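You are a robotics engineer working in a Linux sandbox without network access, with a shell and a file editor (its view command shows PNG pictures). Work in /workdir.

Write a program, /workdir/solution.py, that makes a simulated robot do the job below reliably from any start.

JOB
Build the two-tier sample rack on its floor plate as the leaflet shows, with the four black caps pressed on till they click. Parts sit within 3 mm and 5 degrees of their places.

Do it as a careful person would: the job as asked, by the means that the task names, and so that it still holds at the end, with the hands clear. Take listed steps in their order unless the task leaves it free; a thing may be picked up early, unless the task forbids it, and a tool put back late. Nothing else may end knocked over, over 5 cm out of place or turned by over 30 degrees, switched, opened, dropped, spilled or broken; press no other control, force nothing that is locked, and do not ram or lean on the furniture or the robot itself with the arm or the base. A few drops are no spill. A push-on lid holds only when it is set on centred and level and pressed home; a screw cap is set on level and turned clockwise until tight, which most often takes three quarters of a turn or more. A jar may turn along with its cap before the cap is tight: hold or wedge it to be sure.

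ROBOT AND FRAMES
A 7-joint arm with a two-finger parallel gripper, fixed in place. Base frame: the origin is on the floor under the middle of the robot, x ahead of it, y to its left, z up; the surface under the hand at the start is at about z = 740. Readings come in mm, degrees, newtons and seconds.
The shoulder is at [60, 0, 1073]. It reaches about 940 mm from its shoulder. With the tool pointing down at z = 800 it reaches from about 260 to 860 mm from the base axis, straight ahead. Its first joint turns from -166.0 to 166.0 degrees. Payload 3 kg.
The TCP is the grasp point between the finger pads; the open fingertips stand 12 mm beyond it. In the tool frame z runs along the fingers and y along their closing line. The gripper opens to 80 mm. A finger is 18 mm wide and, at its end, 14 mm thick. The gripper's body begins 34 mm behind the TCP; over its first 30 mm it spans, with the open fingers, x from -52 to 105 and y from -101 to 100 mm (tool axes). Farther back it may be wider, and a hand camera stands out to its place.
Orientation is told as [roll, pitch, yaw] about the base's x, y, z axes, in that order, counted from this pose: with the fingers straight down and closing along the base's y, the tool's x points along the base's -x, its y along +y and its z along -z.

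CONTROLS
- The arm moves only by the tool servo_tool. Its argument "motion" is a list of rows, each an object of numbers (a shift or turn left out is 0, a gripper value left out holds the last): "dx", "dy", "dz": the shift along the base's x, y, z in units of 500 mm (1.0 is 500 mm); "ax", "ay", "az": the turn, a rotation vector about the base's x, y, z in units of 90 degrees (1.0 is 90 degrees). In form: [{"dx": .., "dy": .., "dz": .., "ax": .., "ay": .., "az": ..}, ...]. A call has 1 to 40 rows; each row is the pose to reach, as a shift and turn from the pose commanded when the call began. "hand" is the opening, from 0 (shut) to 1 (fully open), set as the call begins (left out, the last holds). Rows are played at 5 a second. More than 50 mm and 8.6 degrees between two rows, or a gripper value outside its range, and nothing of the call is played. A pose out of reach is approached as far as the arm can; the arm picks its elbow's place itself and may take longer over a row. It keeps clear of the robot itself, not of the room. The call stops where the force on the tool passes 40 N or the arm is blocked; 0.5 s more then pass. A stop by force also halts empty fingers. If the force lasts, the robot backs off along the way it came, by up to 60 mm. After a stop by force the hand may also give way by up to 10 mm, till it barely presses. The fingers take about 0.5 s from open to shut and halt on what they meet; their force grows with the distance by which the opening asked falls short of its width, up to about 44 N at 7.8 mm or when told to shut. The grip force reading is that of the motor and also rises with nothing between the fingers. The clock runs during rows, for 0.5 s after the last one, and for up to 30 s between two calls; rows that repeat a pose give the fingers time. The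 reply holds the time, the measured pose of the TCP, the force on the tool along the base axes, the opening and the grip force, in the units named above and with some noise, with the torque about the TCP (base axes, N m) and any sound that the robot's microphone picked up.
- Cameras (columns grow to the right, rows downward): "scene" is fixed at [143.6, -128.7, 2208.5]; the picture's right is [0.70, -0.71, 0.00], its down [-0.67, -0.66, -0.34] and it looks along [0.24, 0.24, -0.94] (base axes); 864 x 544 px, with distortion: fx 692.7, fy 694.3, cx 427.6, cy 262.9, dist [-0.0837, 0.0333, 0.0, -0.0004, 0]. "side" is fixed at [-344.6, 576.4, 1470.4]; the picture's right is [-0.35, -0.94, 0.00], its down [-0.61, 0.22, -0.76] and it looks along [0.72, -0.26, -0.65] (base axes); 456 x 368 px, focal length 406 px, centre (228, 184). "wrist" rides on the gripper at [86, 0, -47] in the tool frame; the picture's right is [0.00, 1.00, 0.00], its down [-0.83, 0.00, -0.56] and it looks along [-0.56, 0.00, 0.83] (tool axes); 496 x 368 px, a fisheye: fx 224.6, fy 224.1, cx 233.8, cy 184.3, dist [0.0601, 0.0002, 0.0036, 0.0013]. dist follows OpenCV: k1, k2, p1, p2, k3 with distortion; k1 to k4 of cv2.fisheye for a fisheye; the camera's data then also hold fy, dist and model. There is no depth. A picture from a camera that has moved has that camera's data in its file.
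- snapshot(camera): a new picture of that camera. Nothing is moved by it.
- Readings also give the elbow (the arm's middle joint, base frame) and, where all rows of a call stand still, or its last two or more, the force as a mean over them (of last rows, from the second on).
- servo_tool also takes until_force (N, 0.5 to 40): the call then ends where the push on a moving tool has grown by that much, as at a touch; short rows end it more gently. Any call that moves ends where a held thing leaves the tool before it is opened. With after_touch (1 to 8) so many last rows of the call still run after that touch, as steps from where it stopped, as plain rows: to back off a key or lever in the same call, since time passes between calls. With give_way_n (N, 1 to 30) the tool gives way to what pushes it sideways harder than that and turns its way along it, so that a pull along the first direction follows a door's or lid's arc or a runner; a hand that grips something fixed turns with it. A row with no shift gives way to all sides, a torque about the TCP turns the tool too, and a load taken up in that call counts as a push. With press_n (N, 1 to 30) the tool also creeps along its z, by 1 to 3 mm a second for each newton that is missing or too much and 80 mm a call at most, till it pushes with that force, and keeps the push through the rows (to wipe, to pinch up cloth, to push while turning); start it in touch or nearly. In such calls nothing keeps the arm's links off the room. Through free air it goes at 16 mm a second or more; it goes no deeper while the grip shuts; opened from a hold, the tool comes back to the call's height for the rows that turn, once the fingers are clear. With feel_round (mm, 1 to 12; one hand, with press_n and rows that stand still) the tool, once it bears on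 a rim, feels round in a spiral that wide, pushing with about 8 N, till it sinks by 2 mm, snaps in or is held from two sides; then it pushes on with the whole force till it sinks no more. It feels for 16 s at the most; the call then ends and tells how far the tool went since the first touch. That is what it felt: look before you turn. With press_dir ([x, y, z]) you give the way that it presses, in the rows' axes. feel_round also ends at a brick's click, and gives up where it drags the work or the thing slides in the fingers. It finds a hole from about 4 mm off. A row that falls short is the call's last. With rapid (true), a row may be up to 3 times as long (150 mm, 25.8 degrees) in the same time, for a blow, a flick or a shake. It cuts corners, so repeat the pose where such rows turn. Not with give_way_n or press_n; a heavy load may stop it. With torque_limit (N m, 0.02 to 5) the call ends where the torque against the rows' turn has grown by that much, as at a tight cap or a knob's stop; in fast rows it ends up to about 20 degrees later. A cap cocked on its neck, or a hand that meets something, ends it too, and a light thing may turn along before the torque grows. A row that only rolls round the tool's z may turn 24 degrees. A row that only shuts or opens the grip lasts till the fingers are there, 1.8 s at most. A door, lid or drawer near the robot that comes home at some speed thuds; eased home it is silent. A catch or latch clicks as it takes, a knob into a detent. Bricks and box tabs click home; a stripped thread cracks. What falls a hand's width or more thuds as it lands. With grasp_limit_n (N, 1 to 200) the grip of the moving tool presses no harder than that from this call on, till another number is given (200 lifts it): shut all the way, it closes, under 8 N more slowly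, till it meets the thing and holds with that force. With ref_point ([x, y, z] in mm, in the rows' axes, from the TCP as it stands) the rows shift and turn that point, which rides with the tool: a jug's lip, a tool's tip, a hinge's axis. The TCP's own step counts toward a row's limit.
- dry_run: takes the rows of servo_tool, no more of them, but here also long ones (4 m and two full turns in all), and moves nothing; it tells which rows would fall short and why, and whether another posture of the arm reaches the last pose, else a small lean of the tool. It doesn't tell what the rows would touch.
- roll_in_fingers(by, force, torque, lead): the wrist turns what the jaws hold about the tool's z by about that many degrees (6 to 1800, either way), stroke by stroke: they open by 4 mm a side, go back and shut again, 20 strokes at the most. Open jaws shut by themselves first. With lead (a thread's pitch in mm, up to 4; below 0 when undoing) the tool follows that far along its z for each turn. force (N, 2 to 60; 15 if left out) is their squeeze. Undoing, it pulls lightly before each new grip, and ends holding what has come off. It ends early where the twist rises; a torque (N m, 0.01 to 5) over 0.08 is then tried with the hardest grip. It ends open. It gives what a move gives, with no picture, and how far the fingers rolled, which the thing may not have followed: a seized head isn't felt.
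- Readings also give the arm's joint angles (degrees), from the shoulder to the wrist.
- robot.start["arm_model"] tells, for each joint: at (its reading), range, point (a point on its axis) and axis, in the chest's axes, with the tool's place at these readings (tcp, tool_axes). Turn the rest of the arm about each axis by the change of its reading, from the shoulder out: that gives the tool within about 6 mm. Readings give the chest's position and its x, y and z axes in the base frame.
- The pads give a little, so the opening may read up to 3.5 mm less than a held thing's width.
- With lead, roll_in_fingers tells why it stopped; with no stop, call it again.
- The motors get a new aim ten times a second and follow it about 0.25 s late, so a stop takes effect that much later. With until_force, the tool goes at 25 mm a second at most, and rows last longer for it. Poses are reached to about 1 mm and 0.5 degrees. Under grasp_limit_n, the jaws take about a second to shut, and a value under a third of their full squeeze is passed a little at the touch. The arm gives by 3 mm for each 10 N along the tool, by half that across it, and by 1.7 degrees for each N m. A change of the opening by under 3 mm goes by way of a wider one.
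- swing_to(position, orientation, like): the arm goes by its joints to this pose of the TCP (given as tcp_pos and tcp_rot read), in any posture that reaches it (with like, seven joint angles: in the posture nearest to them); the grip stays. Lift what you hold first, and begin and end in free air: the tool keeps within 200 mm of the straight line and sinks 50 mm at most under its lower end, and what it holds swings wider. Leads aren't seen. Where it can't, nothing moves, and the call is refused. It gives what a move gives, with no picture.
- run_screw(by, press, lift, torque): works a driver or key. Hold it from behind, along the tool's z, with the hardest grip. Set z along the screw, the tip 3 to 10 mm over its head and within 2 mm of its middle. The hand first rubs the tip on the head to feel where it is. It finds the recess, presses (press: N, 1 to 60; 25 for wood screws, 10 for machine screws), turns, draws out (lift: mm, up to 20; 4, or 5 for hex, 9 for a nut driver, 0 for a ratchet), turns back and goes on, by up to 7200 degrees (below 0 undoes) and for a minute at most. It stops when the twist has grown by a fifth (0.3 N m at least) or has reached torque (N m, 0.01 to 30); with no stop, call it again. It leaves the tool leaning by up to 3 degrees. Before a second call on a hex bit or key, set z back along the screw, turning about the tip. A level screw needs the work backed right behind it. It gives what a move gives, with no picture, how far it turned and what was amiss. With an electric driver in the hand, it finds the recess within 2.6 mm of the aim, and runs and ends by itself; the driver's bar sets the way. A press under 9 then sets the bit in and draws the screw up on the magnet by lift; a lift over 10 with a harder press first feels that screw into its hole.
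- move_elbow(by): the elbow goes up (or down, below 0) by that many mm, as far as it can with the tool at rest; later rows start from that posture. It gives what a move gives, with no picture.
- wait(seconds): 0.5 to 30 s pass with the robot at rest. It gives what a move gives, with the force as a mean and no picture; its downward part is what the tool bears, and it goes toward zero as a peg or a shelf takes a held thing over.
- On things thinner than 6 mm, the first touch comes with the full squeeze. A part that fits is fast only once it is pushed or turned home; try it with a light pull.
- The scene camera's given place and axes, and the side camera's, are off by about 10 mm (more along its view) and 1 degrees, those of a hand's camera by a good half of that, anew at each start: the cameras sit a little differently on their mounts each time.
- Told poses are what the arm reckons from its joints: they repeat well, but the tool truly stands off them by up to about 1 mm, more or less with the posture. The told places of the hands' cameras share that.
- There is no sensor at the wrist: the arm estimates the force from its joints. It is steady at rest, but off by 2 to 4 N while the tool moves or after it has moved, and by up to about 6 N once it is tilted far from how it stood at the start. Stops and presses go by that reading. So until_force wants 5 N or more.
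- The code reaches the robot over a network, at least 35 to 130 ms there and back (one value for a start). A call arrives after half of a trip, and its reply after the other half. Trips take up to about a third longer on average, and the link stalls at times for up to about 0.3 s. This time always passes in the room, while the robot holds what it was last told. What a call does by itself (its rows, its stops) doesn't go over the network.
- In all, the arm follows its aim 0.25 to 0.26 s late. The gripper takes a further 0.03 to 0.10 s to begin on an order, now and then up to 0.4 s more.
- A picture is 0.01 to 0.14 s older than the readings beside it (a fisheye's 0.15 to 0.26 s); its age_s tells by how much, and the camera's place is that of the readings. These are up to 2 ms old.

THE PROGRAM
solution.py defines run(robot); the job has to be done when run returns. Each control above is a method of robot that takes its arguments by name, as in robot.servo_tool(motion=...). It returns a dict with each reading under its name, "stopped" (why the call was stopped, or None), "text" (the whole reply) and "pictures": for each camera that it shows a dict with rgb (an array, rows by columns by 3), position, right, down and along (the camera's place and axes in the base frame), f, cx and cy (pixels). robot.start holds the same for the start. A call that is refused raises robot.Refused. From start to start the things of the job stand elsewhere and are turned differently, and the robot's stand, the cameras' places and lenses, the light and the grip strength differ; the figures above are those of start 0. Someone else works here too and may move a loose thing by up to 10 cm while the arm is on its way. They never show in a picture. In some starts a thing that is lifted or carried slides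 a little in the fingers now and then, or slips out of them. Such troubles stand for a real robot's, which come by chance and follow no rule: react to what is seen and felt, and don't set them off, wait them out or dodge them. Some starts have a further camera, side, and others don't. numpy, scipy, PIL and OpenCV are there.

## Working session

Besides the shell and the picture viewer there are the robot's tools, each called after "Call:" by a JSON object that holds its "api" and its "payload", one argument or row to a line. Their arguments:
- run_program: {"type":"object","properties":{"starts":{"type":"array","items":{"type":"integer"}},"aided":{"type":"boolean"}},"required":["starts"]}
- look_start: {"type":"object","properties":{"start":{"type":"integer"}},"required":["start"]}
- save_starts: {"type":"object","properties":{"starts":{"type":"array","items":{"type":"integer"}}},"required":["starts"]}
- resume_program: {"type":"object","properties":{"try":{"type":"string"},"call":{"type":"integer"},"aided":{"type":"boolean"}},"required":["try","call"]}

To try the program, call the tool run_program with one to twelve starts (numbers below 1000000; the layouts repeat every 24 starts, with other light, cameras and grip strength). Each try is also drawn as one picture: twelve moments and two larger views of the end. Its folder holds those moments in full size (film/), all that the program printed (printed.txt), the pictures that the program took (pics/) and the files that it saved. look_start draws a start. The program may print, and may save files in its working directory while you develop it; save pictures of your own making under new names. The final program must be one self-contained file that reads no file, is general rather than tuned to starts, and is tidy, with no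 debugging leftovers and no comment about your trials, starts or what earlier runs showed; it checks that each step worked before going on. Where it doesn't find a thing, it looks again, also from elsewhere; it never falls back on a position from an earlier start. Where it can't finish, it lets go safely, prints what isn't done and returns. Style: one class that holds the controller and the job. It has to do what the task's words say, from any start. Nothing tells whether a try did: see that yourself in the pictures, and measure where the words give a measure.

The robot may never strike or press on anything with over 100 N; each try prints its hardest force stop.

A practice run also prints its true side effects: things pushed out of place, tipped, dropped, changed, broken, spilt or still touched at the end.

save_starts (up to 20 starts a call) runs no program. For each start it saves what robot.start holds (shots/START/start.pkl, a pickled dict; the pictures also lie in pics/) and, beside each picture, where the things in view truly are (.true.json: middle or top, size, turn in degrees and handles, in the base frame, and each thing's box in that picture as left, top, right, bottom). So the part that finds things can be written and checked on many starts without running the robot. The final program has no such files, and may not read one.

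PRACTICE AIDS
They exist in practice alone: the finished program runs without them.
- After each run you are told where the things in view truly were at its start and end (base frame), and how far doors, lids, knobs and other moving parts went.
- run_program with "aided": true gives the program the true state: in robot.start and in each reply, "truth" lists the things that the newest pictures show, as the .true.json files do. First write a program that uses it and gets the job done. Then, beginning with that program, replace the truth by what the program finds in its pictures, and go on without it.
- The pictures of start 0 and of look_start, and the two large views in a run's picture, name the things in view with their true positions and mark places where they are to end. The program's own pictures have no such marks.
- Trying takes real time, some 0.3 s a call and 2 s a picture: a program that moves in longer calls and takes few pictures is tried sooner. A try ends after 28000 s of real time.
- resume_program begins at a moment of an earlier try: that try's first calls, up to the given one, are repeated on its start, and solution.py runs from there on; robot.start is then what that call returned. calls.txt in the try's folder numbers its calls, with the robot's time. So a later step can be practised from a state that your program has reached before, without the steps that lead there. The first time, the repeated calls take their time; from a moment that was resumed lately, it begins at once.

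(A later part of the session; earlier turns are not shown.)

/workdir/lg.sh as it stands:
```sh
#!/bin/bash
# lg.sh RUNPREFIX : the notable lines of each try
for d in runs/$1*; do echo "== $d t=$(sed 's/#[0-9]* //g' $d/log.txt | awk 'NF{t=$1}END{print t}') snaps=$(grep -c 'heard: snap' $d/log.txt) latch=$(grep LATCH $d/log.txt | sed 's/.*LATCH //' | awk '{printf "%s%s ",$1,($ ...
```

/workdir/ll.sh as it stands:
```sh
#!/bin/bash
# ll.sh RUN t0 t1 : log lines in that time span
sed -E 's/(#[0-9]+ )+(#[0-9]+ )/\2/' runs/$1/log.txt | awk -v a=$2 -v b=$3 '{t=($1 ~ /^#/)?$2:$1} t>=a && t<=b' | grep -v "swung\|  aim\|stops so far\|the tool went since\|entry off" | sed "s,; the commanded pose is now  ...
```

```bash
cd /workdir && sed -n 266,582p src/h_job.py
```

```text
        """Updates a loose part's pose. False where the views don't show a part there."""
        def fit_from(x):
            return fit(views, SHAPES[thing.kind], thing.pose @ shift(x), LEVEL if level else (4, 4, 1, 1, 1, 3),
                       self.bodies(thing), (12, 8, 5, 3, 2) if len(views) == 1 else (6, 4, 3, 2))

        level = len(views) == 1 or abs(thing.pose[2, :3]).max() > 0.99999
        pose, quality = fit_from(0)
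        if thing.kind == 'beam' and thing.place is None and quality < 0.9:
            pose, quality = max(map(fit_from, range(-90, 91, 10)), key=lambda result: result[1])
        if len(views) == 1 or quality < SURE[thing.kind]: self.log('refit', thing.kind, thing.place, pose[:3, 3], 'by', pose_gap(thing.kind, pose, thing.pose), 'q', quality)  # DEV
        if quality < 0.85 * SURE[thing.kind]:
            return False
        if thing.place is None:
            thing.pose = pose
        return pose_gap(thing.kind, pose, thing.pose) < SEEN_HOME

    def refit_rack(self, views, guess=np.eye(4), reaches=(8, 4, 2)):
        """Updates the pose of the plate and of all that is built on it. False where the views don't show it."""
        rack = [self.plate] + self.built()
        bodies = [(SHAPES[kind], guess @ pose) for thing in rack for kind, pose in members(thing)]
        move, quality = fit_group(views, bodies, LEVEL, self.bodies(*rack), reaches, np.eye(3), bodies[0][1][:3, 3])
        self.log('rack by', apply(move @ guess, self.plate.pose[:3, 3]) - self.plate.pose[:3, 3], heading((move @ guess)[:3, 0]), 'q', quality)  # DEV
        if quality > SURE['plate']:
            for thing in rack:
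                thing.pose = move @ guess @ thing.pose
        return quality > SURE['plate']

    def review(self, views, things, spot):
        """Checks these parts, and the rack if it is near, against views of a spot, and looks there for missing parts.

        A part of the rack counts as there while its colour is. Only a bar can be shifted short of falling out.
        """
        if norm(spot[:2] - self.plate.pose[:2, 3]) < 240 and not self.refit_rack(views):
            rough = find_board(views, 'plate', self.plate.pose[:3, 3], 320)
            rough = rough @ turn(0, 0, 180 * (rough[:3, 0] @ self.plate.pose[:3, 0] < 0))
            self.refit_rack(views, rough @ inverse(self.plate.pose), (14, 10, 6, 4, 2))
        there = [thing for thing in things
                 if thing.place is not None and presence(views, thing.kind, thing.pose, self.bodies(thing)) > -0.1]
        fast = [thing for thing in there if thing.kind != 'bar' or is_covered('bar', thing.pose, self.bodies(thing))]
        unseen = [thing for thing in all_but(things, fast) if not self.refit(views, thing)]
        self.forget(*unseen)
        self.find_missing(views, spot, 300, 280)
        for thing in all_but(there, self.things):
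            if not overlaps(thing.kind, thing.pose, self.bodies()):
                self.things, self.lost = self.things + [thing], all_but(self.lost, [thing])

    def look_around(self, spot):
        """Looks anew at all that lies round a spot."""
        def near(things):
            return [thing for thing in things if norm((middle_of(thing) - spot)[:2]) < 200]

        spot, turned = np.r_[spot[:2], np.clip(spot[2], BENCH_Z + 10, BENCH_Z + 140)], 22 * self.next_round()
        stations = [(-85, 62, 280), (0, 80, 260), (0, 55, 280), (85, 62, 280), (165, 70, 270)]
        views = self.look_at(spot, [(side + turned, slope, reach) for side, slope, reach in stations])
        self.review(views, near(self.loose() + self.built()), spot)
        for thing in near(self.loose()):
            thing.seen_closely = True

    def search(self, spot):
        """Looks for the parts that are missing: round this spot, and then all over the bench."""
        if self.missing():
            self.look_around(spot)
        if self.missing():
            self.find_missing(self.overview(self.plate.pose[:3, 3]), self.plate.pose[:3, 3], 720, 148)

    def comb_bench(self, kind):
        """Looks closely at one patch of the bench after another till a part of this kind turns up."""
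        middle = self.plate.pose[:3, 3]
        spots = apply(self.plate.pose, box(range(-520, 521, 260), range(-260, 261, 260), [0]))
        for spot in sorted(spots[inside_by(self.bench, spots) > 0], key=lambda spot: norm(spot - middle)):
            count = self.missing()[kind]
            self.look_around(spot)
            if self.missing()[kind] < count:
                return
        self.patience -= PATIENCE / 3
        raise RuntimeError(f'no further {kind} is to be found')

    # ------------------------------------------------------------ handling

    def approach(self, thing, tool, opening):
        """Brings the hand over a part and looks that it still lies there. Gives the tool's pose at the part."""
        on_part, over = inverse(thing.pose) @ tool, into_reach(tool @ shift(0, 0, -HOVER), 190)
        trusted, thing.seen_closely = thing.seen_closely, False
        self.focus = middle_of(thing)
        self.tried.append(tool)
        self.hover(over, -tool[:3, 2], hand=float(opening / 80))
        if not is_near(self.tool, over, 25, 5) and not self.move([over], 5, until_force=10):
            raise RuntimeError(f'the hand met something over a {thing.kind}')
        views = [self.look()]
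        if not (self.refit(views, thing) if thing.place is None else self.refit_rack(views)) and not trusted:
            raise RuntimeError(f'a {thing.kind} is not where it was')
        if hand_room(thing.pose @ on_part, opening, obstacles(self.bodies(thing))) < 0.5:
            raise RuntimeError(f'there is no room beside a {thing.kind}')
        return thing.pose @ on_part

    def pick(self, thing, plan):
        self.log('PICK', thing.kind, 'tilt', tilt(thing.pose), polar(plan.tool), 'grasp', plan.grasp.pose[:3, 3], 'open', plan.opening, 'cost', plan.cost)  # DEV
        tool = self.approach(thing, plan.tool, plan.opening)
        way = [into_reach(tool @ shift(0, 0, -RUN_IN), 178, 717), tool @ shift(0, 0, -25), tool]
        if not self.move(way, 5, until_force=10) or not is_near(self.tool, tool, 3, 2):
            raise RuntimeError(f'the fingers did not get round a {thing.kind}')
        self.set_hand(0)
        self.log('width', self.reading['width'], 'off', apply(inverse(tool), self.tool[:3, 3]), self.reading['contact_force'])  # DEV
        if not -3.5 < self.reading['width'] - plan.grasp.width < 2:
            self.set_hand(plan.opening)
            self.forget(thing)
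            raise RuntimeError(f'the fingers missed a {thing.kind}')
        self.held, self.grasp, self.grip_width = thing, plan.grasp, self.reading['width']
        self.in_hand = shift(*apply(inverse(self.tool), tool[:3, 3]) * (1, 0, 1)) @ inverse(plan.grasp.pose)
        self.tried.append(plan.end @ plan.grasp.pose)
        self.lift(thing)

    def lift(self, thing):
        """Lifts the part in the hand. A beam leaves the rack sideways, as its ends would catch under the caps."""
        in_pockets = thing.kind == 'beam' and thing.place is not None
        thing.place, self.clicked = None, False
        if in_pockets:
            self.move([shift(0, 0, POCKET_PLAY) @ self.tool], 5)
            self.move([shift(*20 * unit((middle_of(thing) - self.rack_middle())[:2])) @ self.tool], 5)
        if not self.move([shift(0, 0, 25) @ self.tool], 8, 0):
            raise RuntimeError(f'a {thing.kind} is caught')

    def holding_at(self, pose, height=0.0):
        """The tool pose that holds the part this high over a pose."""
        return shift(0, 0, height) @ pose @ inverse(self.in_hand)

    def easiest(self, base, places):
        """Those places, given on this base, to which the arm can bring the held part; the easiest first."""
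        tools = np.array([self.holding_at(base @ place) for place in places])
        costs, twists = pose_costs(tools, ())
        costs += abs(twists - posture(self.tool).twist) / 400 + tilt(np.array(places)) / 15
        return [places[number] for number in np.argsort(costs) if costs[number] < np.inf]

    def can_let_go(self, pose):
        """Whether the hand has room to open when it holds the part in this pose."""
        return hand_room(self.holding_at(pose), self.grip_width + RELEASE, obstacles(self.bodies(self.held))) > 2

    def height_over(self, pose):
        return self.held.pose[2, 3] - pose[2, 3]

    def fit_held(self, view, changes, slack):
        """The best fit of the held part, starting from each of these changes of its pose in the hand."""
        fits = [fit([view], SHAPES[self.held.kind], self.tool @ change @ self.in_hand, slack, self.bodies(self.held),
                    (12, 12, 8, 5, 3, 2), self.tool[:3, :3], self.tool[:3, 3]) for change in changes]
        return max(fits, key=lambda result: result[1])

    def refit_held(self, view):
        """Updates the pose of the part in the fingers, in which it may have sunk and, if it is long, tipped."""
        long = self.held.kind in ('frame', 'beam')
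        slack, pitches = (0.05, 0.3, 3, 0.05, 3 if long else 0.05, 0.3), [0]
        if long and not self.grasp.exact:
            slack, pitches = (2, 1, 2, 1, 3, 1), [0, -12, 12]
        pose, quality = self.fit_held(view, [turn(0, pitch) for pitch in pitches], slack)
        far_down = self.fit_held(view, [shift(0, 0, 6), shift(0, 0, 12)], slack)
        if far_down[1] > max(0.45, quality + 0.1):
            self.log('FAR DOWN', quality, far_down[1], pose_gap(self.held.kind, pose, far_down[0]))  # DEV
            pose, quality = far_down
        change = inverse(self.tool) @ pose @ inverse(self.in_hand)  # DEV
        self.log('in hand by', change[:3, 3], turn_between(np.eye(4), change), 'q', quality)  # DEV
        if quality > 0.3:
            self.held.pose, self.in_hand = pose, inverse(self.tool) @ pose

    def check_hold(self, view):
        """Checks that a long part is held by its middle: it may have been moved along its length before the grip."""
        slack, steps = (3, 0.3, 3, 0.05, 1, 0.3), int(SHAPES[self.held.kind].corners[:, :2].max() / 10)
        expected = self.fit_held(view, [np.eye(4)], slack)[1]
        if steps > 1 and expected < 0.75:
            pose, quality = self.fit_held(view, [shift(10 * step) for step in range(-steps, steps + 1)], slack)
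            self.log('hold', expected, quality, pose_gap(self.held.kind, pose, self.held.pose))  # DEV
            if quality > max(0.55, expected + 0.15) and pose_gap(self.held.kind, pose, self.held.pose) > 8:
                self.held.pose, self.in_hand = pose, inverse(self.tool) @ pose
                raise RuntimeError(f'a {self.held.kind} is held off its middle')

    def let_go(self):
        """Takes the push off the part, opens the fingers a little and draws them back."""
        if self.reading['contact_force'][2] > 6:
            self.servo([(0, 0, min(3, 0.3 * (self.reading['contact_force'][2] - 4)), 0, 0, 0)])
        thing, self.held = self.held, None
        before = self.tool  # DEV
        self.set_hand(self.grip_width + RELEASE)
        self.log('  crept', (self.tool - before)[:3, 3])  # DEV
        self.move([self.tool @ shift(0, 0, -30), into_reach(self.tool @ shift(0, 0, -70), 190)], 15)
        return thing

    def set_down(self, pose):
        """Sets the held part on the bench, feels that it has left the fingers, and looks how it has come to rest."""
        self.hover(self.holding_at(pose, 40))
        self.refit_held(self.look(2))
        self.move([self.holding_at(pose, 30), self.holding_at(pose, 9)], 5, 0, until_force=8)
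        self.move([self.holding_at(pose, -4)], 1.5, 0, until_force=6)
        height = self.height_over(pose)
        self.log('set down at', height, self.reading['contact_force'], 'tilt', tilt(pose), polar(self.tool))  # DEV
        self.held.pose = settled(self.held.kind, pose)
        self.in_hand = inverse(self.tool) @ self.held.pose
        thing = self.let_go()
        self.set_hand(0)
        if self.reading['width'] > self.grip_width - 4:
            self.held = thing
            raise RuntimeError(f'a {thing.kind} clings to a finger')
        if tilt(pose) > 20 or height > FELT_HOME or not self.refit([self.look()], thing):
            self.look_around(middle_of(thing))

    def line_up(self, host, place):
        """Holds the part exactly over a place on the plate or on a loose frame. Gives the last view of it."""
        for _ in range(3):
            view, before = self.look(2), self.tool
            self.refit_held(view)
            self.check_hold(view)
            if not (self.refit_rack([view]) if host is self.plate else self.refit([view], host) or host.seen_closely):
                raise RuntimeError(f'a {host.kind} is not where it was')
            self.move([self.holding_at(host.pose @ place, CLEAR[self.held.kind])], 10)
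            if is_near(self.tool, before, 2.5, 1.5):
                break
        return view

    def enter(self, host, place, depth=-5.0):
        """Lowers the held part into its guides, to this height over home, and gives the view that it was aimed by.

        On the rack, a part that sticks is pushed a little harder, and from the second go on it feels for its guides.
        """
        def sticks():
            return host is self.plate and FELT_HOME < self.height_over(target) < ENTRY[kind]

        kind, heights = self.held.kind, []
        self.travel(self.holding_at(host.pose @ place, CLEAR[kind]))
        self.focus = middle_of(self.held)
        for again in (False, True, True):
            view, target = self.line_up(host, place), host.pose @ place
            if self.move([self.holding_at(target, ENTRY[kind])], 5, until_force=8):
                self.move([self.holding_at(target, depth)], 2, 0, until_force=9 if host is self.plate else 5)
            self.log('seat', (inverse(target) @ self.held.pose)[:3, 3], self.reading['contact_force'])  # DEV
            if sticks() and kind != 'beam':
                self.move([self.holding_at(target, depth)], 2, 0, until_force=11)
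                self.log('pushed', (inverse(target) @ self.held.pose)[:3, 3], self.reading['contact_force'])  # DEV
            if sticks() and again:
                self.servo(STILL, press_n=12, feel_round=4, press_dir=[0, 0, -1])
                self.log('felt', (inverse(target) @ self.held.pose)[:3, 3], self.reading['contact_force'])  # DEV
            heights.append(self.height_over(target))
            if heights[-1] < max(FELT_HOME if again else SEEN_HOME, depth + 3) or self.clicked:
                return view
            self.move([shift(0, 0, CLEAR[kind] - heights[-1]) @ self.tool], 8)
        if kind in ('cap', 'bollard') and min(heights) > SPIGOT_HEIGHT - 3:
            self.in_hand = self.in_hand @ shift(*2 * SHAPES[kind].middle) @ turn(0, 180)
            raise RuntimeError(f'a {kind} seems to be upside down')
        raise RuntimeError(f'a {kind} did not go home')

    def centre(self, place, view):
        """Shifts the seated part within the play of its guides. It goes by the plate alone, so errors don't add up."""
        plate, quality = fit([view], SHAPES['plate'], self.plate.pose, LEVEL, self.bodies(self.plate), (4, 2))
        error = (plate @ place - self.held.pose)[:2, 3]
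        self.log('centre', error, 'q', quality)  # DEV
        if quality > 1.3 * SURE['plate'] and norm(error) < SEEN_HOME:
            aim = shift(*unit(error) * min(norm(error), 2), 0.5) @ self.tool
            for _ in range(3):
                self.move([aim])
                self.log('  rest', (aim - self.tool)[:3, 3])  # DEV
                if norm((aim - self.tool)[:2, 3]) < 0.35:
                    break
            self.log('centred', (plate @ place - self.held.pose)[:3, 3], self.reading['contact_force'])  # DEV

    def insert(self, place):
        """Sets the held part into a place on the plate, and looks that it sits there."""
        kind, view = self.held.kind, self.enter(self.plate, place)
        if kind not in ('bollard', 'cap'):
            self.centre(place, view)
        thing = self.let_go()
        self.set_hand(80)
        self.right_elbow()
        view = self.look()
        self.refit_rack([view])
        target = self.plate.pose @ place
        thing.pose, quality = fit([view], SHAPES[kind], target, (1, 1, 0.01, 0.005, 0.005, 1), self.bodies(thing),
                                  (5, 3, 2))
        self.log('PLACED', kind, (inverse(target) @ thing.pose)[:3, 3], turn_between(np.eye(4), inverse(target) @ thing.pose), 'q', quality)  # DEV
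        if kind == 'cap':
            thing.pose = target
        elif quality < 0.8 * SURE[kind] or pose_gap(kind, thing.pose, target) > SEEN_HOME:
            self.forget(thing)
            raise RuntimeError(f'a {kind} is not seen in its place')

    def press_cap(self, cap):
        """Presses a cap home with the tips of the shut fingers. It has to have clicked by then."""
        tool = min((pose @ shift(0, 0, CAP_HEIGHT + 13.5) @ DOWN for pose in like_poses('cap', cap.pose)),
                   key=lambda pose: strain(pose) + abs(posture(pose).twist - posture(self.tool).twist) / 90)
        self.focus = middle_of(cap)
        self.travel(self.raised(tool), hand=0.0)
        if self.move([shift(0, 0, 6) @ tool], 5, 0, until_force=8):
            self.move([shift(0, 0, -3) @ tool], 2, 0, until_force=6)
        if self.tool[2, 3] < tool[2, 3] + FELT_HOME:
            self.servo(STILL * 4, press_n=CAP_PRESS, press_dir=[0, 0, -1])
        height = self.tool[2, 3] - tool[2, 3]
        self.log('cap pressed', height, self.reading['contact_force'], 'clicked', self.clicked)  # DEV
        self.move([shift(0, 0, 40) @ tool], 8, 0)
        if self.clicked:
            self.join(min(self.built(), key=lambda thing: gap_between(cap, thing)), cap)
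            self.clicked = False
        elif abs(height) > 2:
            self.forget(cap)
            raise RuntimeError('a cap is not felt in its place')
        else:
            for thing in self.built():
                thing.latches = bool(thing.caps) or None
            raise RuntimeError('a cap did not click')

    def feel_latch(self, frame, place):
        """Slips the held cap onto a loose frame's spigot, too lightly to click, and gives how far over home it rests.

        The frame's top rail serves as the gauge for that height.
        """
        self.travel(self.holding_at(frame.pose @ place, CLEAR['cap']))
        self.focus = middle_of(frame)
        self.line_up(frame, place)
        rail = frame.pose @ on_rail(place)
        self.move([self.holding_at(rail, CLEAR['cap']), self.holding_at(rail, 9)], 12)
        self.move([self.holding_at(rail, -4)], 1, 0, until_force=5)
        self.servo([(0, 0, -1.5, 0, 0, 0)] * 2)
        home = self.tool[2, 3] + TIER - RAIL_TOP
```

```bash
cd /workdir && N=30 ./lg.sh 038_start1014; N=30 ./lg.sh 038_start1013
```

```text
== runs/038_start1014 t=1250 snaps=0 latch=1.0 -0.1 1.5  Not done: 3 x frame, 4 x beam, 6 x bar, 4 x cap
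  56 found frame [397, 542, 755] 26 rack 168
 104 INJECTED DROP bollard [-110, -69, 174]
 108 TROUBLE a bollard slipped out of the fingers 
 126 found bollard [301, 262, 750] 90 rack 140
 126 aside beam None [127, 635, 740] 0.0
 197 aside bollard None [47, 588, 740] 0.0
 268 INJECTED DROP bollard [45, -58, 108]
 272 TROUBLE a bollard slipped out of the fingers 
 292 found bollard [517, 222, 761] 90 rack 12
 292 aside bollard None [623, 19, 750] 90
 342 aside bollard None [47, 588, 740] 0.0
 355 TROUBLE a bollard slipped out of the fingers 
#54  377 found bollard [619, 15, 750] 90 rack 208
 377 aside bollard None [47, 588, 740] 0.0
#56  399 FAR DOWN 0.54 0.68 0.53
#65  458 found frame [397, 541, 754] 27 rack 168
 458 aside frame None [616, 28, 740] 0.0
#77  570 FAR DOWN 0.66 0.86 0.37
 658 INJECTED DROP frame [-135, 23, 181]
 662 TROUBLE a frame slipped out of the fingers 
 680 found frame [468, 446, 763] 90 rack 88
 722 TROUBLE no frame can be got at 
 745 found frame [467, 446, 763] 90 rack 89
 745 TROUBLE no frame can be got at 
 783 found frame [468, 446, 763] 90 rack 89
 783 TROUBLE no frame can be got at 
 825 found frame [467, 446, 763] 90 rack 89
 825 TROUBLE no frame can be got at 
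 863 found frame [467, 446, 763] 90 rack 89
 863 TROUBLE no frame can be got at 
== runs/038_start1013 t=3584 snaps=0 latch=-0.2 1.0 -0.1  Not done: 1 x bar, 4 x cap
  59 found frame [176, 592, 749] 78 rack 340
#26  184 found frame [176, 592, 749] 78 rack 340
 184 aside frame None [763, 76, 740] 0.0
 227 aside frame None [146, 540, 740] 0.0
 392 aside bar None [270, 423, 740] 0.0
 463 INJECTED DROP frame [-110, 9.3, 144]
 467 TROUBLE a frame slipped out of the fingers 
 488 found frame [579, 249, 765] 86 rack 0.0
 488 aside frame None [747, 204, 740] 0.0
 699 INJECTED DROP bar [0.8, 8.7, 158]
 703 TROUBLE a bar slipped out of the fingers 
 722 found bar [525, 331, 827] 8.06 rack 0.0
 798 INJECTED DROP bar [-58, 9.7, 158]
 802 TROUBLE a bar slipped out of the fingers 
 822 found bar [568, 300, 824] 0.32 rack 0.0
 874 TROUBLE a bar slipped out of the fingers 
#86  892 missing {'bar': 1}
 934 missing {'bar': 1}
#101  998 missing {'bar': 1}
1307 missing {'bar': 1}
#133 1359 missing {'bar': 1}
#138 1401 missing {'bar': 1}
#143 1449 missing {'bar': 1}
#148 1496 found bar [822, 317, 801] 113 rack 184
#153 1539 missing {'bar': 1}
1590 missing {'bar': 1}
#163 1645 missing {'bar': 1}
#168 1687 missing {'bar': 1}
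#173 1734 missing {'bar': 1}
#178 1786 missing {'bar': 1}
```

```bash
cd /workdir && cat src/g_plan.py; cat dev.py
```

```text
# ---------------------------------------------------------------- the arm

UP, DOWN = np.array([0.0, 0.0, 1.0]), turn(0, 180)
SHOULDER = np.array([60.0, 0.0, 1073.0])
UPPER_ARM, FOREARM, WRIST_BACK, WRIST_ASIDE = 326.6, 392.8, 210.0, 88.0
UPPER_ARM_KINK, FOREARM_KINK, MID_YAW = 14.6, 12.1, 45.0
# The last stretch of the way to a part, which the hand goes along its fingers.
RUN_IN = 45.0


def tool_pose(reading):
    pose = shift(*reading['tcp_pos'])
    pose[:3, :3] = Rotation.from_euler('xyz', reading['tcp_rot'], degrees=True).as_matrix()
    return pose @ DOWN


def polar(tool):
    """A tool pose as seen from the shoulder: radius, bearing, height, two leans and yaw."""
    offset = tool[:2, 3] - SHOULDER[:2]
    local = turn(0, 0, -heading(offset)) @ tool @ DOWN
    lean = unit(np.cross(UP, local[:3, 2])) * tilt(local)
    yaw = wrap(heading((turn(*-lean) @ local)[:3, 0]), posture(tool).twist)
    return np.r_[norm(offset), heading(offset), tool[2, 3], lean[:2], yaw]


def from_polar(radius, bearing, z, lean_aside=0.0, lean_inward=0.0, yaw=0.0):
    return (shift(*SHOULDER[:2]) @ turn(0, 0, bearing) @ shift(radius, 0, z)
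            @ turn(lean_aside, lean_inward) @ turn(0, 0, yaw) @ DOWN)


def span(tools):
    """How near the wrist can be to the shoulder at these tool poses."""
    behind = tools[..., :3, 3] - WRIST_BACK * tools[..., :3, 2] - SHOULDER
    return norm(behind - WRIST_ASIDE * across(behind, tools[..., :3, 2]))


def corner_angle(one, other, opposite):
    """The angle between two sides of a triangle."""
    return np.degrees(np.arccos(np.clip((one ** 2 + other ** 2 - opposite ** 2) / (2 * one * other), -1, 1)))


def posture(tools):
    """With the elbow on top: the wrist as seen from the shoulder, the axes of the forearm and of the wrist's
    hinge, and how far the wrist is bent and the tool twisted."""
    axis = tools[..., :3, 2]
    behind = tools[..., :3, 3] - WRIST_BACK * axis - SHOULDER
    aside = ahead = unit(np.cross(axis, np.cross(UP, behind)))
    for _ in range(3):
        wrist = behind - WRIST_ASIDE * aside
        dip = np.radians(corner_angle(norm(wrist), FOREARM, UPPER_ARM) + FOREARM_KINK)[..., None]
        forearm = np.cos(dip) * unit(wrist) - np.sin(dip) * across(UP, unit(wrist))
        aside = across(forearm + 0.6 * ramp(dot(forearm, axis), 0.8, 0.95)[..., None] * ahead, axis)
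    bend = heading([dot(forearm, axis), dot(forearm, aside) * np.sign(dot(aside, ahead))])
    twist = wrap(heading([-dot(aside, tools[..., :3, 0]), -dot(aside, tools[..., :3, 1])]), MID_YAW)
    return SimpleNamespace(wrist=wrist, forearm=forearm, hinge=np.cross(aside, axis), bend=bend, twist=twist)


def joint_angles(tool):
    arm = posture(tool)
    left = unit(np.cross(UP, arm.wrist))
    upper = heading([arm.wrist[2], norm(arm.wrist[:2])]) - corner_angle(norm(arm.wrist), UPPER_ARM, FOREARM)
    elbow = 180 - corner_angle(UPPER_ARM, FOREARM, norm(arm.wrist)) + UPPER_ARM_KINK + FOREARM_KINK
    roll = heading([left @ arm.hinge, np.cross(left, arm.hinge) @ arm.forearm])
    return np.array([heading(arm.wrist), upper - UPPER_ARM_KINK, 0, elbow, roll, arm.bend, -arm.twist])


def strain(tools):
    """How awkward these tool poses are for the arm; infinite where they are out of reach."""
    arm, length, lean = posture(tools), span(tools), 180 - tilt(tools)
    twist, farthest = abs(arm.twist - MID_YAW), np.maximum(length, span(tools @ shift(0, 0, -RUN_IN)))
    cost = (lean / 30 + 0.3 * ramp(length, 230, 185) + 0.3 * ramp(farthest, 690, 716) + 0.4 * ramp(twist, 120, 158)
            + ramp(lean, 15, 30) * (2 * ramp(arm.bend, 35, 10) + ramp(twist, 120, 158)))
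    possible = (185 < length) & (farthest < 716) & (lean < 62) & (twist < 158) & (arm.bend > np.minimum(lean - 20, 10))
    return np.where(possible & (arm.bend < 170), cost, np.inf)


def into_reach(tool, nearest=220, farthest=712):
    """The pose, moved toward the robot or away from it till it is well within reach."""
    outward = unit(tool[:2, 3] - SHOULDER[:2])
    for _ in range(100):
        length = span(tool)
        if nearest < length < farthest:
            break
        tool = shift(*outward * (4 if length < 400 else -4)) @ tool
    return tool


def arm_balls(tool):
    """The middles and radii of balls that make up the wrist and the forearm, which bulges along the wrist's hinge."""
    arm = posture(tool)
    balls = np.array([(back, 0, 60) for back in (0, 60, 120, 180, 240)] + [(0, 82, 50), (60, 85, 40), (120, 70, 45)])
    return SHOULDER + arm.wrist + balls[:, :2] @ [-arm.forearm, arm.hinge], balls[:, 2]


# ---------------------------------------------------------------- room

AMPLE = 12.0


def obstacles(bodies):
    """The points along the bodies' edges, and the bodies that have wide faces."""
    points = np.vstack([apply(pose, shape.points) for shape, pose in bodies])
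    cells = np.round(points / 2.5).astype(int) @ (1, 2000, 4000000)
    return SimpleNamespace(points=points[np.unique(cells, return_index=True)[1]],
                           boards=[(shape, pose) for shape, pose in bodies if shape.radius > 120])


def near_to(points, corners):
    """Those of the points that lie near the box round the corners."""
    return points[((points > corners.min(0) - AMPLE) & (points < corners.max(0) + AMPLE)).all(1)]


def room(shape, poses, around):
    """About the least gap, up to an ample one, that a shape keeps from the obstacles in these poses."""
    points, gap = near_to(around.points, np.vstack([apply(pose, shape.corners) for pose in poses])), AMPLE
    for pose in poses:
        gap = distance(shape, near_to(apply(inverse(pose), points), shape.corners)).min(initial=gap)
        for board, at in around.boards:
            gap = distance(board, near_to(apply(inverse(at) @ pose, shape.points), board.corners)).min(initial=gap)
        if gap < 0:
            break
    return gap


def hand_room(tool, opening, around):
    """The least gap that the hand and the arm have at this pose, and the hand as it draws back or rises from there."""
    hand = hand_shape(round(opening))
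    if apply(tool, hand.corners)[:, 2].min() < BENCH_Z + 1.5:
        return 0.0
    middles, radii = arm_balls(tool)
    high = around.points[around.points[:, 2] > middles[:, 2].min() - 90]
    gaps = [norm(high[:, None] - middles).min(0, initial=np.inf)]
    gaps += [distance(board, apply(inverse(at), middles)) for board, at in around.boards]
    poses = [tool @ shift(0, 0, -length) for length in (0, 8, 20, 35, 55, 80, 110, 150, 200, 260)]
    poses += [shift(0, 0, length) @ tool for length in (10, 25, 45, 70, 100, 140, 190) if tilt(tool) < 175]
    return min((np.min(gaps, axis=0) - radii).min() - 10, room(hand, poses, around))


def is_covered(kind, pose, bodies):
    """Whether one of the bodies lies over a part."""
    points = apply(pose, SHAPES[kind].points[::2])
    eye = points.mean(0) + 1e5 * UP
    return (cast_all(bodies, eye, unit(points - eye))[0] < norm(points - eye) - 3).mean() > 0.06


# ---------------------------------------------------------------- grasps

RELEASE = 9.0
# The turns in which a part is set down on its way to standing upright, the last stage first.
# A cap that is set on its edge and a bar that is set on its end tip over to upright.
STAGES = {
    'frame': [[turn()], [turn(0, -90), turn(0, 79)], [turn(90), turn(-90)]],
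    'beam': [[turn()], [turn(0, 90)], [turn(90), turn(-90)]],
    'bar': [[turn(), turn(90)], [turn(0, 180)], [turn(0, 90), turn(0, -90)]],
    'bollard': [[turn()], [turn(0, 90)], [turn(0, 180)]],
    'cap': [[turn(), turn(0, 15)], [turn(0, 90), turn(0, 105)], [turn(0, 180)]],
}


def holds(kind):
    """Where the fingers can close on a part: point, closing axis, width and cost (over 1: no hold to build with)."""
    if kind == 'frame':
        return ([((0, y, 89), 0, 12, abs(y) / 80) for y in (0, -12, 12, -24, 24)]
                + [((0, y, z), axis, 17.6, 1.2)
                   for y in (-POST_Y, POST_Y) for z in range(10, 96, 6) for axis in (0, 1)])
    if kind == 'beam':
        return ([((x, 0, 12), 1, 12, abs(abs(x) - 20) / 70) for x in range(-60, 61, 20)]
                + [((x, 0, 9), 1, 12, 1.6) for x in (-85, 85)]
                + [((x, y, 9), 2, 18, 1.2 + abs(x) / 100) for x in (0, -50, 50, -58, 58, -85, 85) for y in (-3, 3)])
    if kind == 'bar':
        sections = (0, 11.5, 0, 26, 0), (0, 6, 0, 24, 1.2), (-4, 8, 2, 16, 1.2), (4, 8, 2, 16, 1.2)
        return [((x, y, z), axis, width, cost + abs(y) / 40)
                for y in (0, -15, 15, -30, 30, -45, 45) for x, z, axis, width, cost in sections]
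    if kind == 'bollard':
        return [((0, 0, z), 1, 20, abs(z - 34) / 50) for z in (12, 17, 22, 28, 34)] + [((0, 0, 23), 2, 46, 1.5)]
    return [((0, 0, z), 1, 19, cost) for z, cost in ((21, 0), (15, 1.2), (9, 1.2))] + [((0, 0, 12), 2, 24, 1.5)]


@lru_cache(maxsize=None)
def grasps(kind):
    """The poses of the tool in a part's frame in which it can hold the part, with the openings that fit round it."""
    shape, found = SHAPES[kind], []
    caps = [(SHAPES['cap'], shift(0, y, TIER)) for y in (-POST_Y, POST_Y) if kind == 'frame']
    pad, part = box(np.linspace(-8, 8, 5), [0], np.linspace(-6, 11, 8)), obstacles([(shape, np.eye(4))] + caps)
    ways = product(holds(kind), (0, 180), range(0, 360, 15), range(0, 13, 3))
    for (point, axis, width, cost), flip, lean, back in ways:
        closing = [turn(0, 0, 90), turn(), turn(90)][axis] @ turn(0, 0, flip)
        pose = shift(*point) @ closing @ turn(0, lean) @ DOWN @ shift(0, 0, -back)
        layers = [pad + (0, side * (width / 2 + depth), 0) for depth in (-1.5, 0.6) for side in (-1, 1)]
        shares = (distance(shape, apply(pose, np.vstack(layers))) < 0).reshape(4, -1).mean(1)
        if shares[:2].min() > 0.2 and not shares[2:].any():
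            openings = [wide for wide in (width + 18, width + 10) if room(hand_shape(round(wide)), [pose], part) > 1.5]
            if width + 10 in openings:
                found.append(SimpleNamespace(
                    pose=pose, width=width, openings=openings, exact=cost < 1 and tilt(pose) > 148,
                    cost=cost + back / 30 + ramp(shares[:2].min(), 0.5, 0.1)))
    return found


def on_bench(kind, spots, rests):
    """Poses of a part on these spots of the bench, in these turns and facing every way."""
    shape = SHAPES[kind]
    rests = [rest @ shift(*-shape.middle) for rest in rests]
    return [shift(*spot - UP * apply(rest, shape.corners)[:, 2].min()) @ turn(0, 0, yaw) @ rest
            for spot, rest, yaw in product(spots, rests, range(0, 360, 30))]


def settled(kind, pose):
    """The pose in which a part that is set down on the bench like this comes to rest."""
    return set_level(kind, pose, 0) if kind == 'cap' else pose


def pose_costs(tools, tried):
    """The strain of tool poses, more for those that were tried before, and their twists."""
    costs, twists = np.full(tools.shape[:-2], np.inf), np.zeros(tools.shape[:-2])
    lowest = (tools[..., 2, :3] @ hand_shape(20).corners.T).min(-1) + tools[..., 2, 3]
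    above = (tilt(tools) > 118) & (lowest > BENCH_Z + 2)
    times = sum((abs(tools[above] - pose) < (0.3, 0.3, 0.3, 10)).all((1, 2)) for pose in tried)
    costs[above] = strain(tools[above]) + np.take([0, 0.7, 3, np.inf], times, mode='clip')
    twists[above] = posture(tools[above]).twist
    return costs, twists


def plan_transfer(kind, pose, ends, bodies, tried=(), exact=False, end_cost=lambda end: 0.0):
    """The best way to take a part from its pose and to set it down in one of the ends, or None.

    It is made of a grasp, the tool's pose when it takes the part, the hand's opening before that, and the end.
    """
    options, around = [grasp for grasp in grasps(kind) if grasp.exact or not exact], obstacles(bodies)
    starts, ends = np.array(like_poses(kind, pose)), np.array(ends)
    takes, puts = (poses[:, None] @ [grasp.pose for grasp in options] for poses in (starts, ends))
    (take_cost, take_twist), (put_cost, put_twist) = pose_costs(takes, tried), pose_costs(puts, tried)
    costs = (np.array([grasp.cost for grasp in options]) + take_cost[:, None] + put_cost
             + (abs(take_twist[:, None] - put_twist) + abs(put_twist - MID_YAW)) / 900 + tilt(ends)[:, None] / 20)
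    openings, checked, judged = {}, set(), set()

    def tightness(tool, opening):
        gap = hand_room(tool, opening, around)
        return 1.5 * ramp(gap, AMPLE, 2) ** 2 if gap > 2 else np.inf

    while costs.min() < np.inf:
        start, end, number = np.unravel_index(costs.argmin(), costs.shape)
        grasp = options[number]
        if (start, number) not in openings:
            cost, openings[start, number] = min((tightness(takes[start, number], opening) + 0.1 * rank, opening)
                                                for rank, opening in enumerate(grasp.openings))
            costs[start, :, number] += cost
        elif (end, number) not in checked:
            checked.add((end, number))
            costs[:, end, number] += tightness(puts[end, number], grasp.width + RELEASE)
        elif end not in judged:
            judged.add(end)
            costs[:, end] += end_cost(ends[end])
        else:
            return SimpleNamespace(grasp=grasp, tool=takes[start, number], opening=openings[start, number],
                                   end=ends[end], cost=costs[start, end, number])
    return None


def plan_aside(kind, pose, spots, bodies, tried=()):
    """A transfer to one of the spots that stands a part upright, or else brings it a stage nearer to that."""
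    around, later = obstacles(bodies), []

    def end_cost(end):
        if room(SHAPES[kind], [end], around) < 8:
            return np.inf
        sequel = later and plan_transfer(kind, settled(kind, end), later, bodies)
        return sequel.cost / 2 if sequel else np.inf if later else 0.0

    for rests in STAGES[kind]:
        plan = plan_transfer(kind, pose, on_bench(kind, spots, rests), bodies, tried, end_cost=end_cost)
        if plan:
            return plan
        later += on_bench(kind, spots, rests)
    return None


def plan_lift(kind, pose, bodies):
    """The best way just to lift a part out from between the bodies, or None."""
    ends = like_poses(kind, shift(0, 0, 1) @ pose)
    return None if is_covered(kind, pose, bodies) else plan_transfer(kind, pose, ends, bodies)


def fingertips_on(point):
    """Tool poses, leaning and facing every way, that set the tips of the shut fingers on a point."""
    tools = []
    for aside, inward, yaw in product((0, -20, 20), (0, -20, 20, -30, 30, -38, -43, -48), range(0, 360, 30)):
        tool = from_polar(0, heading(point - SHOULDER), 0, aside, inward, yaw)
        tips = apply(tool, box((-9, 9), (-14, 14), [12]))
        if abs(tool[2, 1]) < 0.2:
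            tools.append(shift(*point - tips[tips[:, 2] < tips[:, 2].min() + 1].mean(0)) @ tool)
    return np.array(tools)


def touch_point(shape, pose):
    """The point on top of a part at which to drag it: its middle, or its near side where that is hardly in reach."""
    half, inward = 0.6 * (shape.corners.max(0) - shape.middle), apply(inverse(pose), SHOULDER) - shape.middle
    point = apply(pose, shape.middle + np.clip(inward, -half, half) * (norm(inward) > 940))
    return point + UP * (200 - cast(shape, pose, point + 200 * UP, -UP[None])[0].clip(0, 200))


def plan_drag(kind, pose, bodies, tried, accept):
    """The tool's first and last pose to draw a flat part under the fingertips to where it can be lifted, or None."""
    def usable(tools):
        costs = pose_costs(tools, tried)[0]
        return (tools[n] for n in np.argsort(costs) if costs[n] < np.inf and hand_room(tools[n], 0, around) > 3)

    def strokes(pull):
        for most, start in product((1, 25), starts):
            alike = np.trace(tools[:, :3, :3] @ start[:3, :3].T, axis1=1, axis2=2) > 1 + 2 * np.cos(np.radians(most))
            yield from ((start, end) for end in usable(shift(*pull) @ tools[alike]))

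    shape, around, plans = SHAPES[kind], obstacles(bodies), []
    top = touch_point(shape, pose)
    if kind == 'frame' or top[2] > BENCH_Z + 40:
        return None
    tools = fingertips_on(top)
    starts = list(usable(tools))
    for length in (25, 50, 80, 120, 170):
        for way in range(0, 360, 30):
            pull = turn(0, 0, way)[:3, 0] * length
            path = [shift(*pull * share + 3 * UP) @ pose for share in np.linspace(0, 1, length // 10)[1:]]
            stroke = accept(path[-1]) and room(shape, path, around) > 1.5 and next(strokes(pull), None)
            lift = stroke and plan_lift(kind, shift(*pull) @ pose, bodies)
            if lift:
                plans.append((lift.cost + strain(stroke[0]) + length / 50, stroke))
        if any(cost < strain(starts[0]) + length / 30 for cost, _ in plans):
            break
    return min(plans, key=lambda plan: plan[0], default=(None, None))[1]


# ---------------------------------------------------------------- routes

def height_map(things, held):
    """The heights that a travelling hand has to clear, in cells of 10 mm. A loose frame is given a wide berth."""
    frames_known = sum(thing.kind == 'frame' for thing in things) == KIT['frame']
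    heights = np.full((300, 300), BENCH_Z + (45 if frames_known else 130), np.float32)
    for thing in (thing for thing in things if thing is not held):
        points = apply(thing.pose, SHAPES[thing.kind].points)
        margin = 11 if thing.kind == 'frame' and thing.place is None else 3
        for top in np.linspace(points[:, 2].max(), BENCH_Z, 12 if thing.kind == 'leaflet' else 1):
            upper = points[points[:, 2] > (top - 30 if thing.kind == 'leaflet' else 0)]
            hull = cv2.convexHull((upper[:, 1::-1] / 10 + 150).astype(np.int32))
            stamp = cv2.fillConvexPoly(np.zeros_like(heights), hull, float(top))
            heights = np.maximum(heights, cv2.polylines(stamp, [hull], True, float(top), 2 * margin + 1))
    return heights


def lift_needed(heights, tool, carried):
    """How far the tool has to rise for the arm, the hand and what it carries (points in the tool frame) to pass."""
    middles, radii = arm_balls(tool)
    skin = middles[:, None] + radii[:, None, None] * box((-2, -1, 0, 1, 2), (-2, -1, 0, 1, 2), [-1])
    points = np.vstack([apply(tool, carried), skin.reshape(-1, 3)])
    cells = np.clip(points[:, :2] / 10 + 150, 0, 299).astype(int)
    return max(0.0, (heights[cells[:, 0], cells[:, 1]] + 15 - points[:, 2]).max())


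def route(start, goal, heights, carried):
    """Poses that lead round the robot from start to goal, over everything in between."""
    one, two = polar(start), polar(goal)
    count = int(max(abs(two - one) / (25, 2.5, 60, 7, 7, 7))) + 2
    steps = np.linspace(one, two, count)
    for step, _ in product(steps, range(2)):
        step[2] += lift_needed(heights, into_reach(from_polar(*step)), carried)
    levels = ndimage.maximum_filter1d(steps[:, 2], 3)
    steps[:, 2] = np.minimum(np.maximum.accumulate(levels), np.maximum.accumulate(levels[::-1])[::-1])
    steps = np.vstack([np.linspace(one, steps[0], 5)[1:], steps[1:-1], np.linspace(steps[-1], two, 5)[:-1]])
    return [into_reach(from_polar(*step)) for step in steps] + [goal]


def viewpoint(camera_in_tool, target, side, slope, reach):
    """The tool pose in which the wrist camera looks down at the target from that side of the robot's bearing."""
    yaw = heading(target - SHOULDER) + side
    tool = turn(0, 0, yaw) @ turn(0, slope - 90 + tilt(camera_in_tool)) @ DOWN
    return into_reach(shift(*target - apply(tool @ camera_in_tool, (0, 0, reach))) @ tool, 265)


def spaced(start, poses, stride):
    """Poses along the lines from start through these poses, at most a stride and 8 degrees apart."""
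    corners = [start] + list(poses)
    legs = [np.r_[b[:3, 3] - a[:3, 3], turn_between(a, b)] for a, b in zip(corners, corners[1:])]
    marks = np.cumsum([0] + [max(norm(leg[:3]) / stride, norm(leg[3:]) / min(8, stride), 1e-6) for leg in legs])
    stops = np.interp(np.linspace(0, marks[-1], int(np.ceil(marks[-1])) + 1)[1:], marks, range(len(marks))) - 1e-9
    return [nudge(corners[int(at)], legs[int(at)] * (at % 1), corners[int(at)][:3, 3]) for at in stops]


import glob,pickle,time,sys
for f in sorted(glob.glob('/workdir/src/*.py')): exec(compile(open(f).read(),f,'exec'))
from mont import mont
np.set_printoptions(suppress=True,precision=2,linewidth=170)
def toolpose(r):
    T=shift(*r['tcp_pos']);T[:3,:3]=Rotation.from_euler('xyz',r['tcp_rot'],degrees=True).as_matrix()@np.diag([-1.,1,-1]);return T
KIND={'rack floor plate':'plate','end frame':'frame','rack beam':'beam','deck bar':'bar','guard bollard':'bollard'}
def tpose(t):
    k=KIND[t['name']];return k,shift(*t['centre'][:2],t['foot_top_z'][0])@turn(0,0,t['yaw'])@shift(*-SHAPES[k].middle[:2])
def load(s):
    S=pickle.load(open(f'/workdir/runs/005_start{s}/shots.pkl','rb'))
    lens=make_lens(S[1][1]['pictures']['wrist']);V=[];lens.bench=bench_tone([a[1]['pictures']['wrist']['rgb'] for a in S[1:17]])
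    for tag,r,l in S[1:]:
        p=r['pictures']['wrist'];C=camera_pose(p)
        v=make_view(p,lens,C,clear_of_hand(lens,inverse(toolpose(l))@C,80,14));v.tag=tag;v.raw=p['rgb'];v.f=getattr(classify,'f',None);v.tool=toolpose(l);v.told=C;V.append(v)
    return S,V
def draw(v,bodies,k=2,match=True):
    im=cv2.resize(np.clip(v.rgb[:,:,::-1]*(0.6+0.4*v.valid[...,None]),0,255).astype(np.uint8),None,fx=k,fy=k,interpolation=cv2.INTER_CUBIC)
    for i,(s,p) in enumerate(bodies):
        l=match_edges(v,s,p,bodies[:i]+bodies[i+1:],2)
        for q,t,o in zip(l.pixels,l.trust,l.offset):
            cv2.circle(im,tuple(np.round(((q+.5)*k-.5)*8).astype(int)),6,(0,255,0) if t>.5 and abs(o)<1.2 else (255,0,255),-1,cv2.LINE_AA,3)
    return im
STARTS=[28,29,30,31,32,33,35,36,39,40,43,46]
def loadc(s):
    S,V=load(s);c,P=pickle.load(open('/workdir/cal.pkl','rb'))[s]
    for v in V: v.pose=v.told@c
    return S,V,P
def grid_on(im,ur,vr,k,st):
    o=im.copy()
    us=range(int(np.ceil(ur[0]/st))*st,int(ur[1]),st);vs=range(int(np.ceil(vr[0]/st))*st,int(vr[1]),st)
    for a in us: x=int(round((a-ur[0])*k));cv2.line(o,(x,0),(x,im.shape[0]),(0,255,0),1)
    for a in vs: y=int(round((vr[1]-a)*k));cv2.line(o,(0,y),(im.shape[1],y),(0,255,0),1)
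    im=cv2.addWeighted(im,.75,o,.25,0)
    for a in us: cv2.putText(im,str(a),(int((a-ur[0])*k)-8,12),0,.35,(255,255,255),1)
    for a in vs: cv2.putText(im,str(a),(0,int((vr[1]-a)*k)+3),0,.35,(255,255,255),1)
    return im
def ortho(VT,fn,ur,vr,k,st,g=1):
    U,W=np.meshgrid(np.arange(ur[0],ur[1],1/k),np.arange(vr[1],vr[0],-1/k))
    P=np.stack([np.broadcast_to(a,U.shape) for a in fn(U,W)],-1).reshape(-1,3);acc=0;n=1e-6
    for v,T in VT:
        px=project(v,apply(T,P));w=sample(v.valid,px)[:,None];acc=acc+sample(getattr(v,"raw",v.rgb).astype(np.float32),px)*w;n=n+w
    return grid_on((255*(acc/n/255)**g).reshape(*U.shape,3)[:,:,::-1].astype(np.uint8).copy(),ur,vr,k,st)
def pad(ims,ax):
    m=max(i.shape[1-ax] for i in ims)
    return np.concatenate([np.pad(i,((0,m-i.shape[0]) if ax else (0,4),(0,4) if ax else (0,m-i.shape[1]),(0,0))) for i in ims],ax)

PAL=np.array([(60,130,60),(255,0,0),(0,80,255),(0,230,230),(90,0,90),(255,150,255),(200,160,0),(255,255,255),(20,70,130)],float)
def seg(v): return (np.clip(np.tensordot(v.colours,PAL,(0,0))/np.maximum(1,v.colours.sum(0))[...,None],0,255)*(0.4+0.6*v.valid[...,None])).astype(np.uint8)

def rec(run): return pickle.load(open(glob.glob(f'/workdir/runs/{run}/record.pkl')[-1],'rb'))
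def rview(r,margin=3):
    p={**r['picture'],'rgb':cv2.imdecode(r['picture']['rgb'],1)};lens=make_lens(p);lens.bench=r['tone'];C=camera_pose(p)@r['mount']
    v=make_view(p,lens,C,clear_of_hand(lens,inverse(r['tool'])@C,r['width'],margin));v.raw=p['rgb'];v.tool=r['tool'];v.B=[(SHAPES[k],p) for k,p,_ in r['things']];return v

def state(run,i):
    r=rec(run)[i];b=RackBuilder.__new__(RackBuilder);b.things=[];b.lost=[make_thing(k,np.eye(4)) for k in Counter(KIT).elements()];b.tried=[];b.held=None;b.rounds=0;b.reading={'time':r['time']}
    b.bench,b.clutter,b.mount=r['bench'],r['clutter'],r['mount']
    for n,(k,p,place) in enumerate(r['things']):
        t=b.add(k,p);t.place=place
        if r.get('more'): t.latches,t.caps=r['more'][n]
        for _ in t.caps: b.lost=all_but(b.lost,[l for l in b.lost if l.kind=='cap'][:1])
        if k in('plate','holder'): setattr(b,k,t)
    return b
def nearest(b,x,y,kind=None): return min((t for t in b.things if kind in(None,t.kind)),key=lambda t:norm(middle_of(t)[:2]-(x,y)))
```

```bash
cd /workdir && ./ll.sh 038_start1013 820 900; ./ll.sh 038_start1014 640 750; cat endp.py; python3 endp.py 038_start1014 -2
```

```text
#80  822 rack by [-0.3,-0.1,0.0] -0.07 q 0.71
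 822 found bar [568,300,824] 0.32 rack 0.0
 822 missing {}
 822 PICK bar tilt 0.0 [545,-9.3,754,0.0,0.0,-29] grasp [-0.0,-0.0,14] open 44 cost 0.22
#81  864 refit bar None [599,-88,740] by 0.66 q 0.98
 870 width 25 off [-0.2,-0.4,0.1] [1.2,1.5,1.7]
 874   >> heard: thud [607,35,889] 0.0
 874   >> stopped in row 7: the held thing left the tool [607,35,889] 0.0
 874 TROUBLE a bar slipped out of the fingers 
#86  892 missing {'bar': 1}
 640 set down at 1.63 [1.9,-1.2,1.2] tilt 0.0 [469,79,761,-0.0,-0.1,-19]
 641   crept [0.0,0.0,0.0]
#82  644 refit cap None [143,460,740] by 0.8 q 0.89
 646 PICK frame tilt 0.0 [595,53,844,0.0,-0.0,-8.2] grasp [0.0,0.0,89] open 30 cost 0.06
#83  649 refit frame None [416,476,755] by 0.82 q 0.82
 655 width 11 off [-0.4,-0.1,0.2] [1.7,0.6,1.3]
 658 INJECTED DROP frame [-135,23,181]
 660   >> heard: thud [438,417,986] 36
 662 TROUBLE a frame slipped out of the fingers 
#88  680 rack by [-0.2,-0.2,-0.0] -0.21 q 0.67
 680 found frame [468,446,763] 90 rack 88
 680 missing {}
 680 aside frame None None None
 680 PICK frame tilt 0.0 [554,3.1,829,0.0,0.0,87] grasp [0.0,0.0,89] open 30 cost 0.16
#89  697 refit frame None [613,30,740] by 0.53 q 0.91
 703 width 11 off [0.0,-0.3,-0.3] [0.3,-0.2,2.3]
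#90  708 in hand by [0.0,0.2,0.2] [-0.0,0.5,0.2] q 0.64
 708 hold 0.64 0.65 0.38
 708 rack by [-0.5,-1.3,-0.0] -0.59 q 0.83
 715 seat [0.1,0.2,-0.5] [1.5,-1.1,2.1]
 715 centre [-0.3,-0.5] q 0.7
 716   rest [0.5,0.2,0.2]
 717   rest [-0.0,0.0,-0.6]
 717 centred [-0.0,-0.2,-0.6] [1.1,-0.4,-1.8]
 718   crept [0.1,0.1,-0.3]
#91  722 rack by [0.2,1.1,-0.0] 0.58 q 0.83
 722 PLACED frame [0.9,0.4,0.0] [-0.0,0.0,-0.1] q 0.76
 722 aside frame None None None
 722 aside frame None None None
 722 TROUBLE no frame can be got at 
#96  745 rack by [0.7,-0.6,-0.0] -0.02 q 0.72
 745 found frame [467,446,763] 90 rack 89
 745 missing {}
 745 aside frame None None None
 745 aside frame None None None
 745 TROUBLE no frame can be got at 
import sys,glob,cv2,numpy as np
ims=[]
for d in sorted(glob.glob('runs/'+sys.argv[1]+'*')):
    fs=sorted(glob.glob(d+'/pics/*_wrist.png'),key=lambda f:int(f.split('/')[-1].split('_')[0]))
    im=cv2.imread(fs[int(sys.argv[2]) if len(sys.argv)>2 else -3])[50:310,90:380];im=cv2.resize((255*(im/255)**.7).astype(np.uint8),None,fx=1.7,fy=1.7,interpolation=cv2.INTER_CUBIC)
    cv2.putText(im,d[9:]+' '+fs[-1].split('/')[-1][:3],(5,18),0,.6,(0,255,0),2);ims.append(im)
ims+=[0*ims[0]]*(-len(ims)%3)
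cv2.imwrite('v/a.png',np.vstack([np.hstack(ims[i:i+3]) for i in range(0,len(ims),3)]))
```

```bash
cd /workdir && cat pv.py pf.py; ls runs/038_start1014/film | head -30; python3 pv.py 038_start1014 92 93 94 95
```

```text
# pv.py RUN idx... : draws recorded pictures with the believed things (negative flag r = raw)
from dev import *
R=rec(sys.argv[1]);raw='r' in sys.argv;I=[int(a) for a in sys.argv[2:] if a!='r'];ims=[]
for i in I:
    v=rview(R[i]);ims.append(draw(v,[] if raw else v.B))
mont(ims,min(len(I),2 if len(I)<5 else 3),'v/a.png',.75 if len(I)<3 else .6 if len(I)<5 else .5)
import sys,cv2,numpy as np
ims=[]
for n in sys.argv[2:]:
    im=cv2.imread(f'runs/{sys.argv[1]}/pics/{n}_wrist.png');im=(255*(im/255)**.75).astype(np.uint8);cv2.putText(im,n,(5,18),0,.6,(0,255,0),2);ims.append(im)
ims+=[0*ims[0]]*(-len(ims)%3)
cv2.imwrite('v/a.png',np.vstack([np.hstack(ims[i:i+3]) for i in range(0,len(ims),3)]))
00_0s.png
01_40s.png
02_98s.png
03_155s.png
04_228s.png
05_289s.png
06_404s.png
07_505s.png
08_697s.png
09_978s.png
10_1088s.png
11_1265s.png
```

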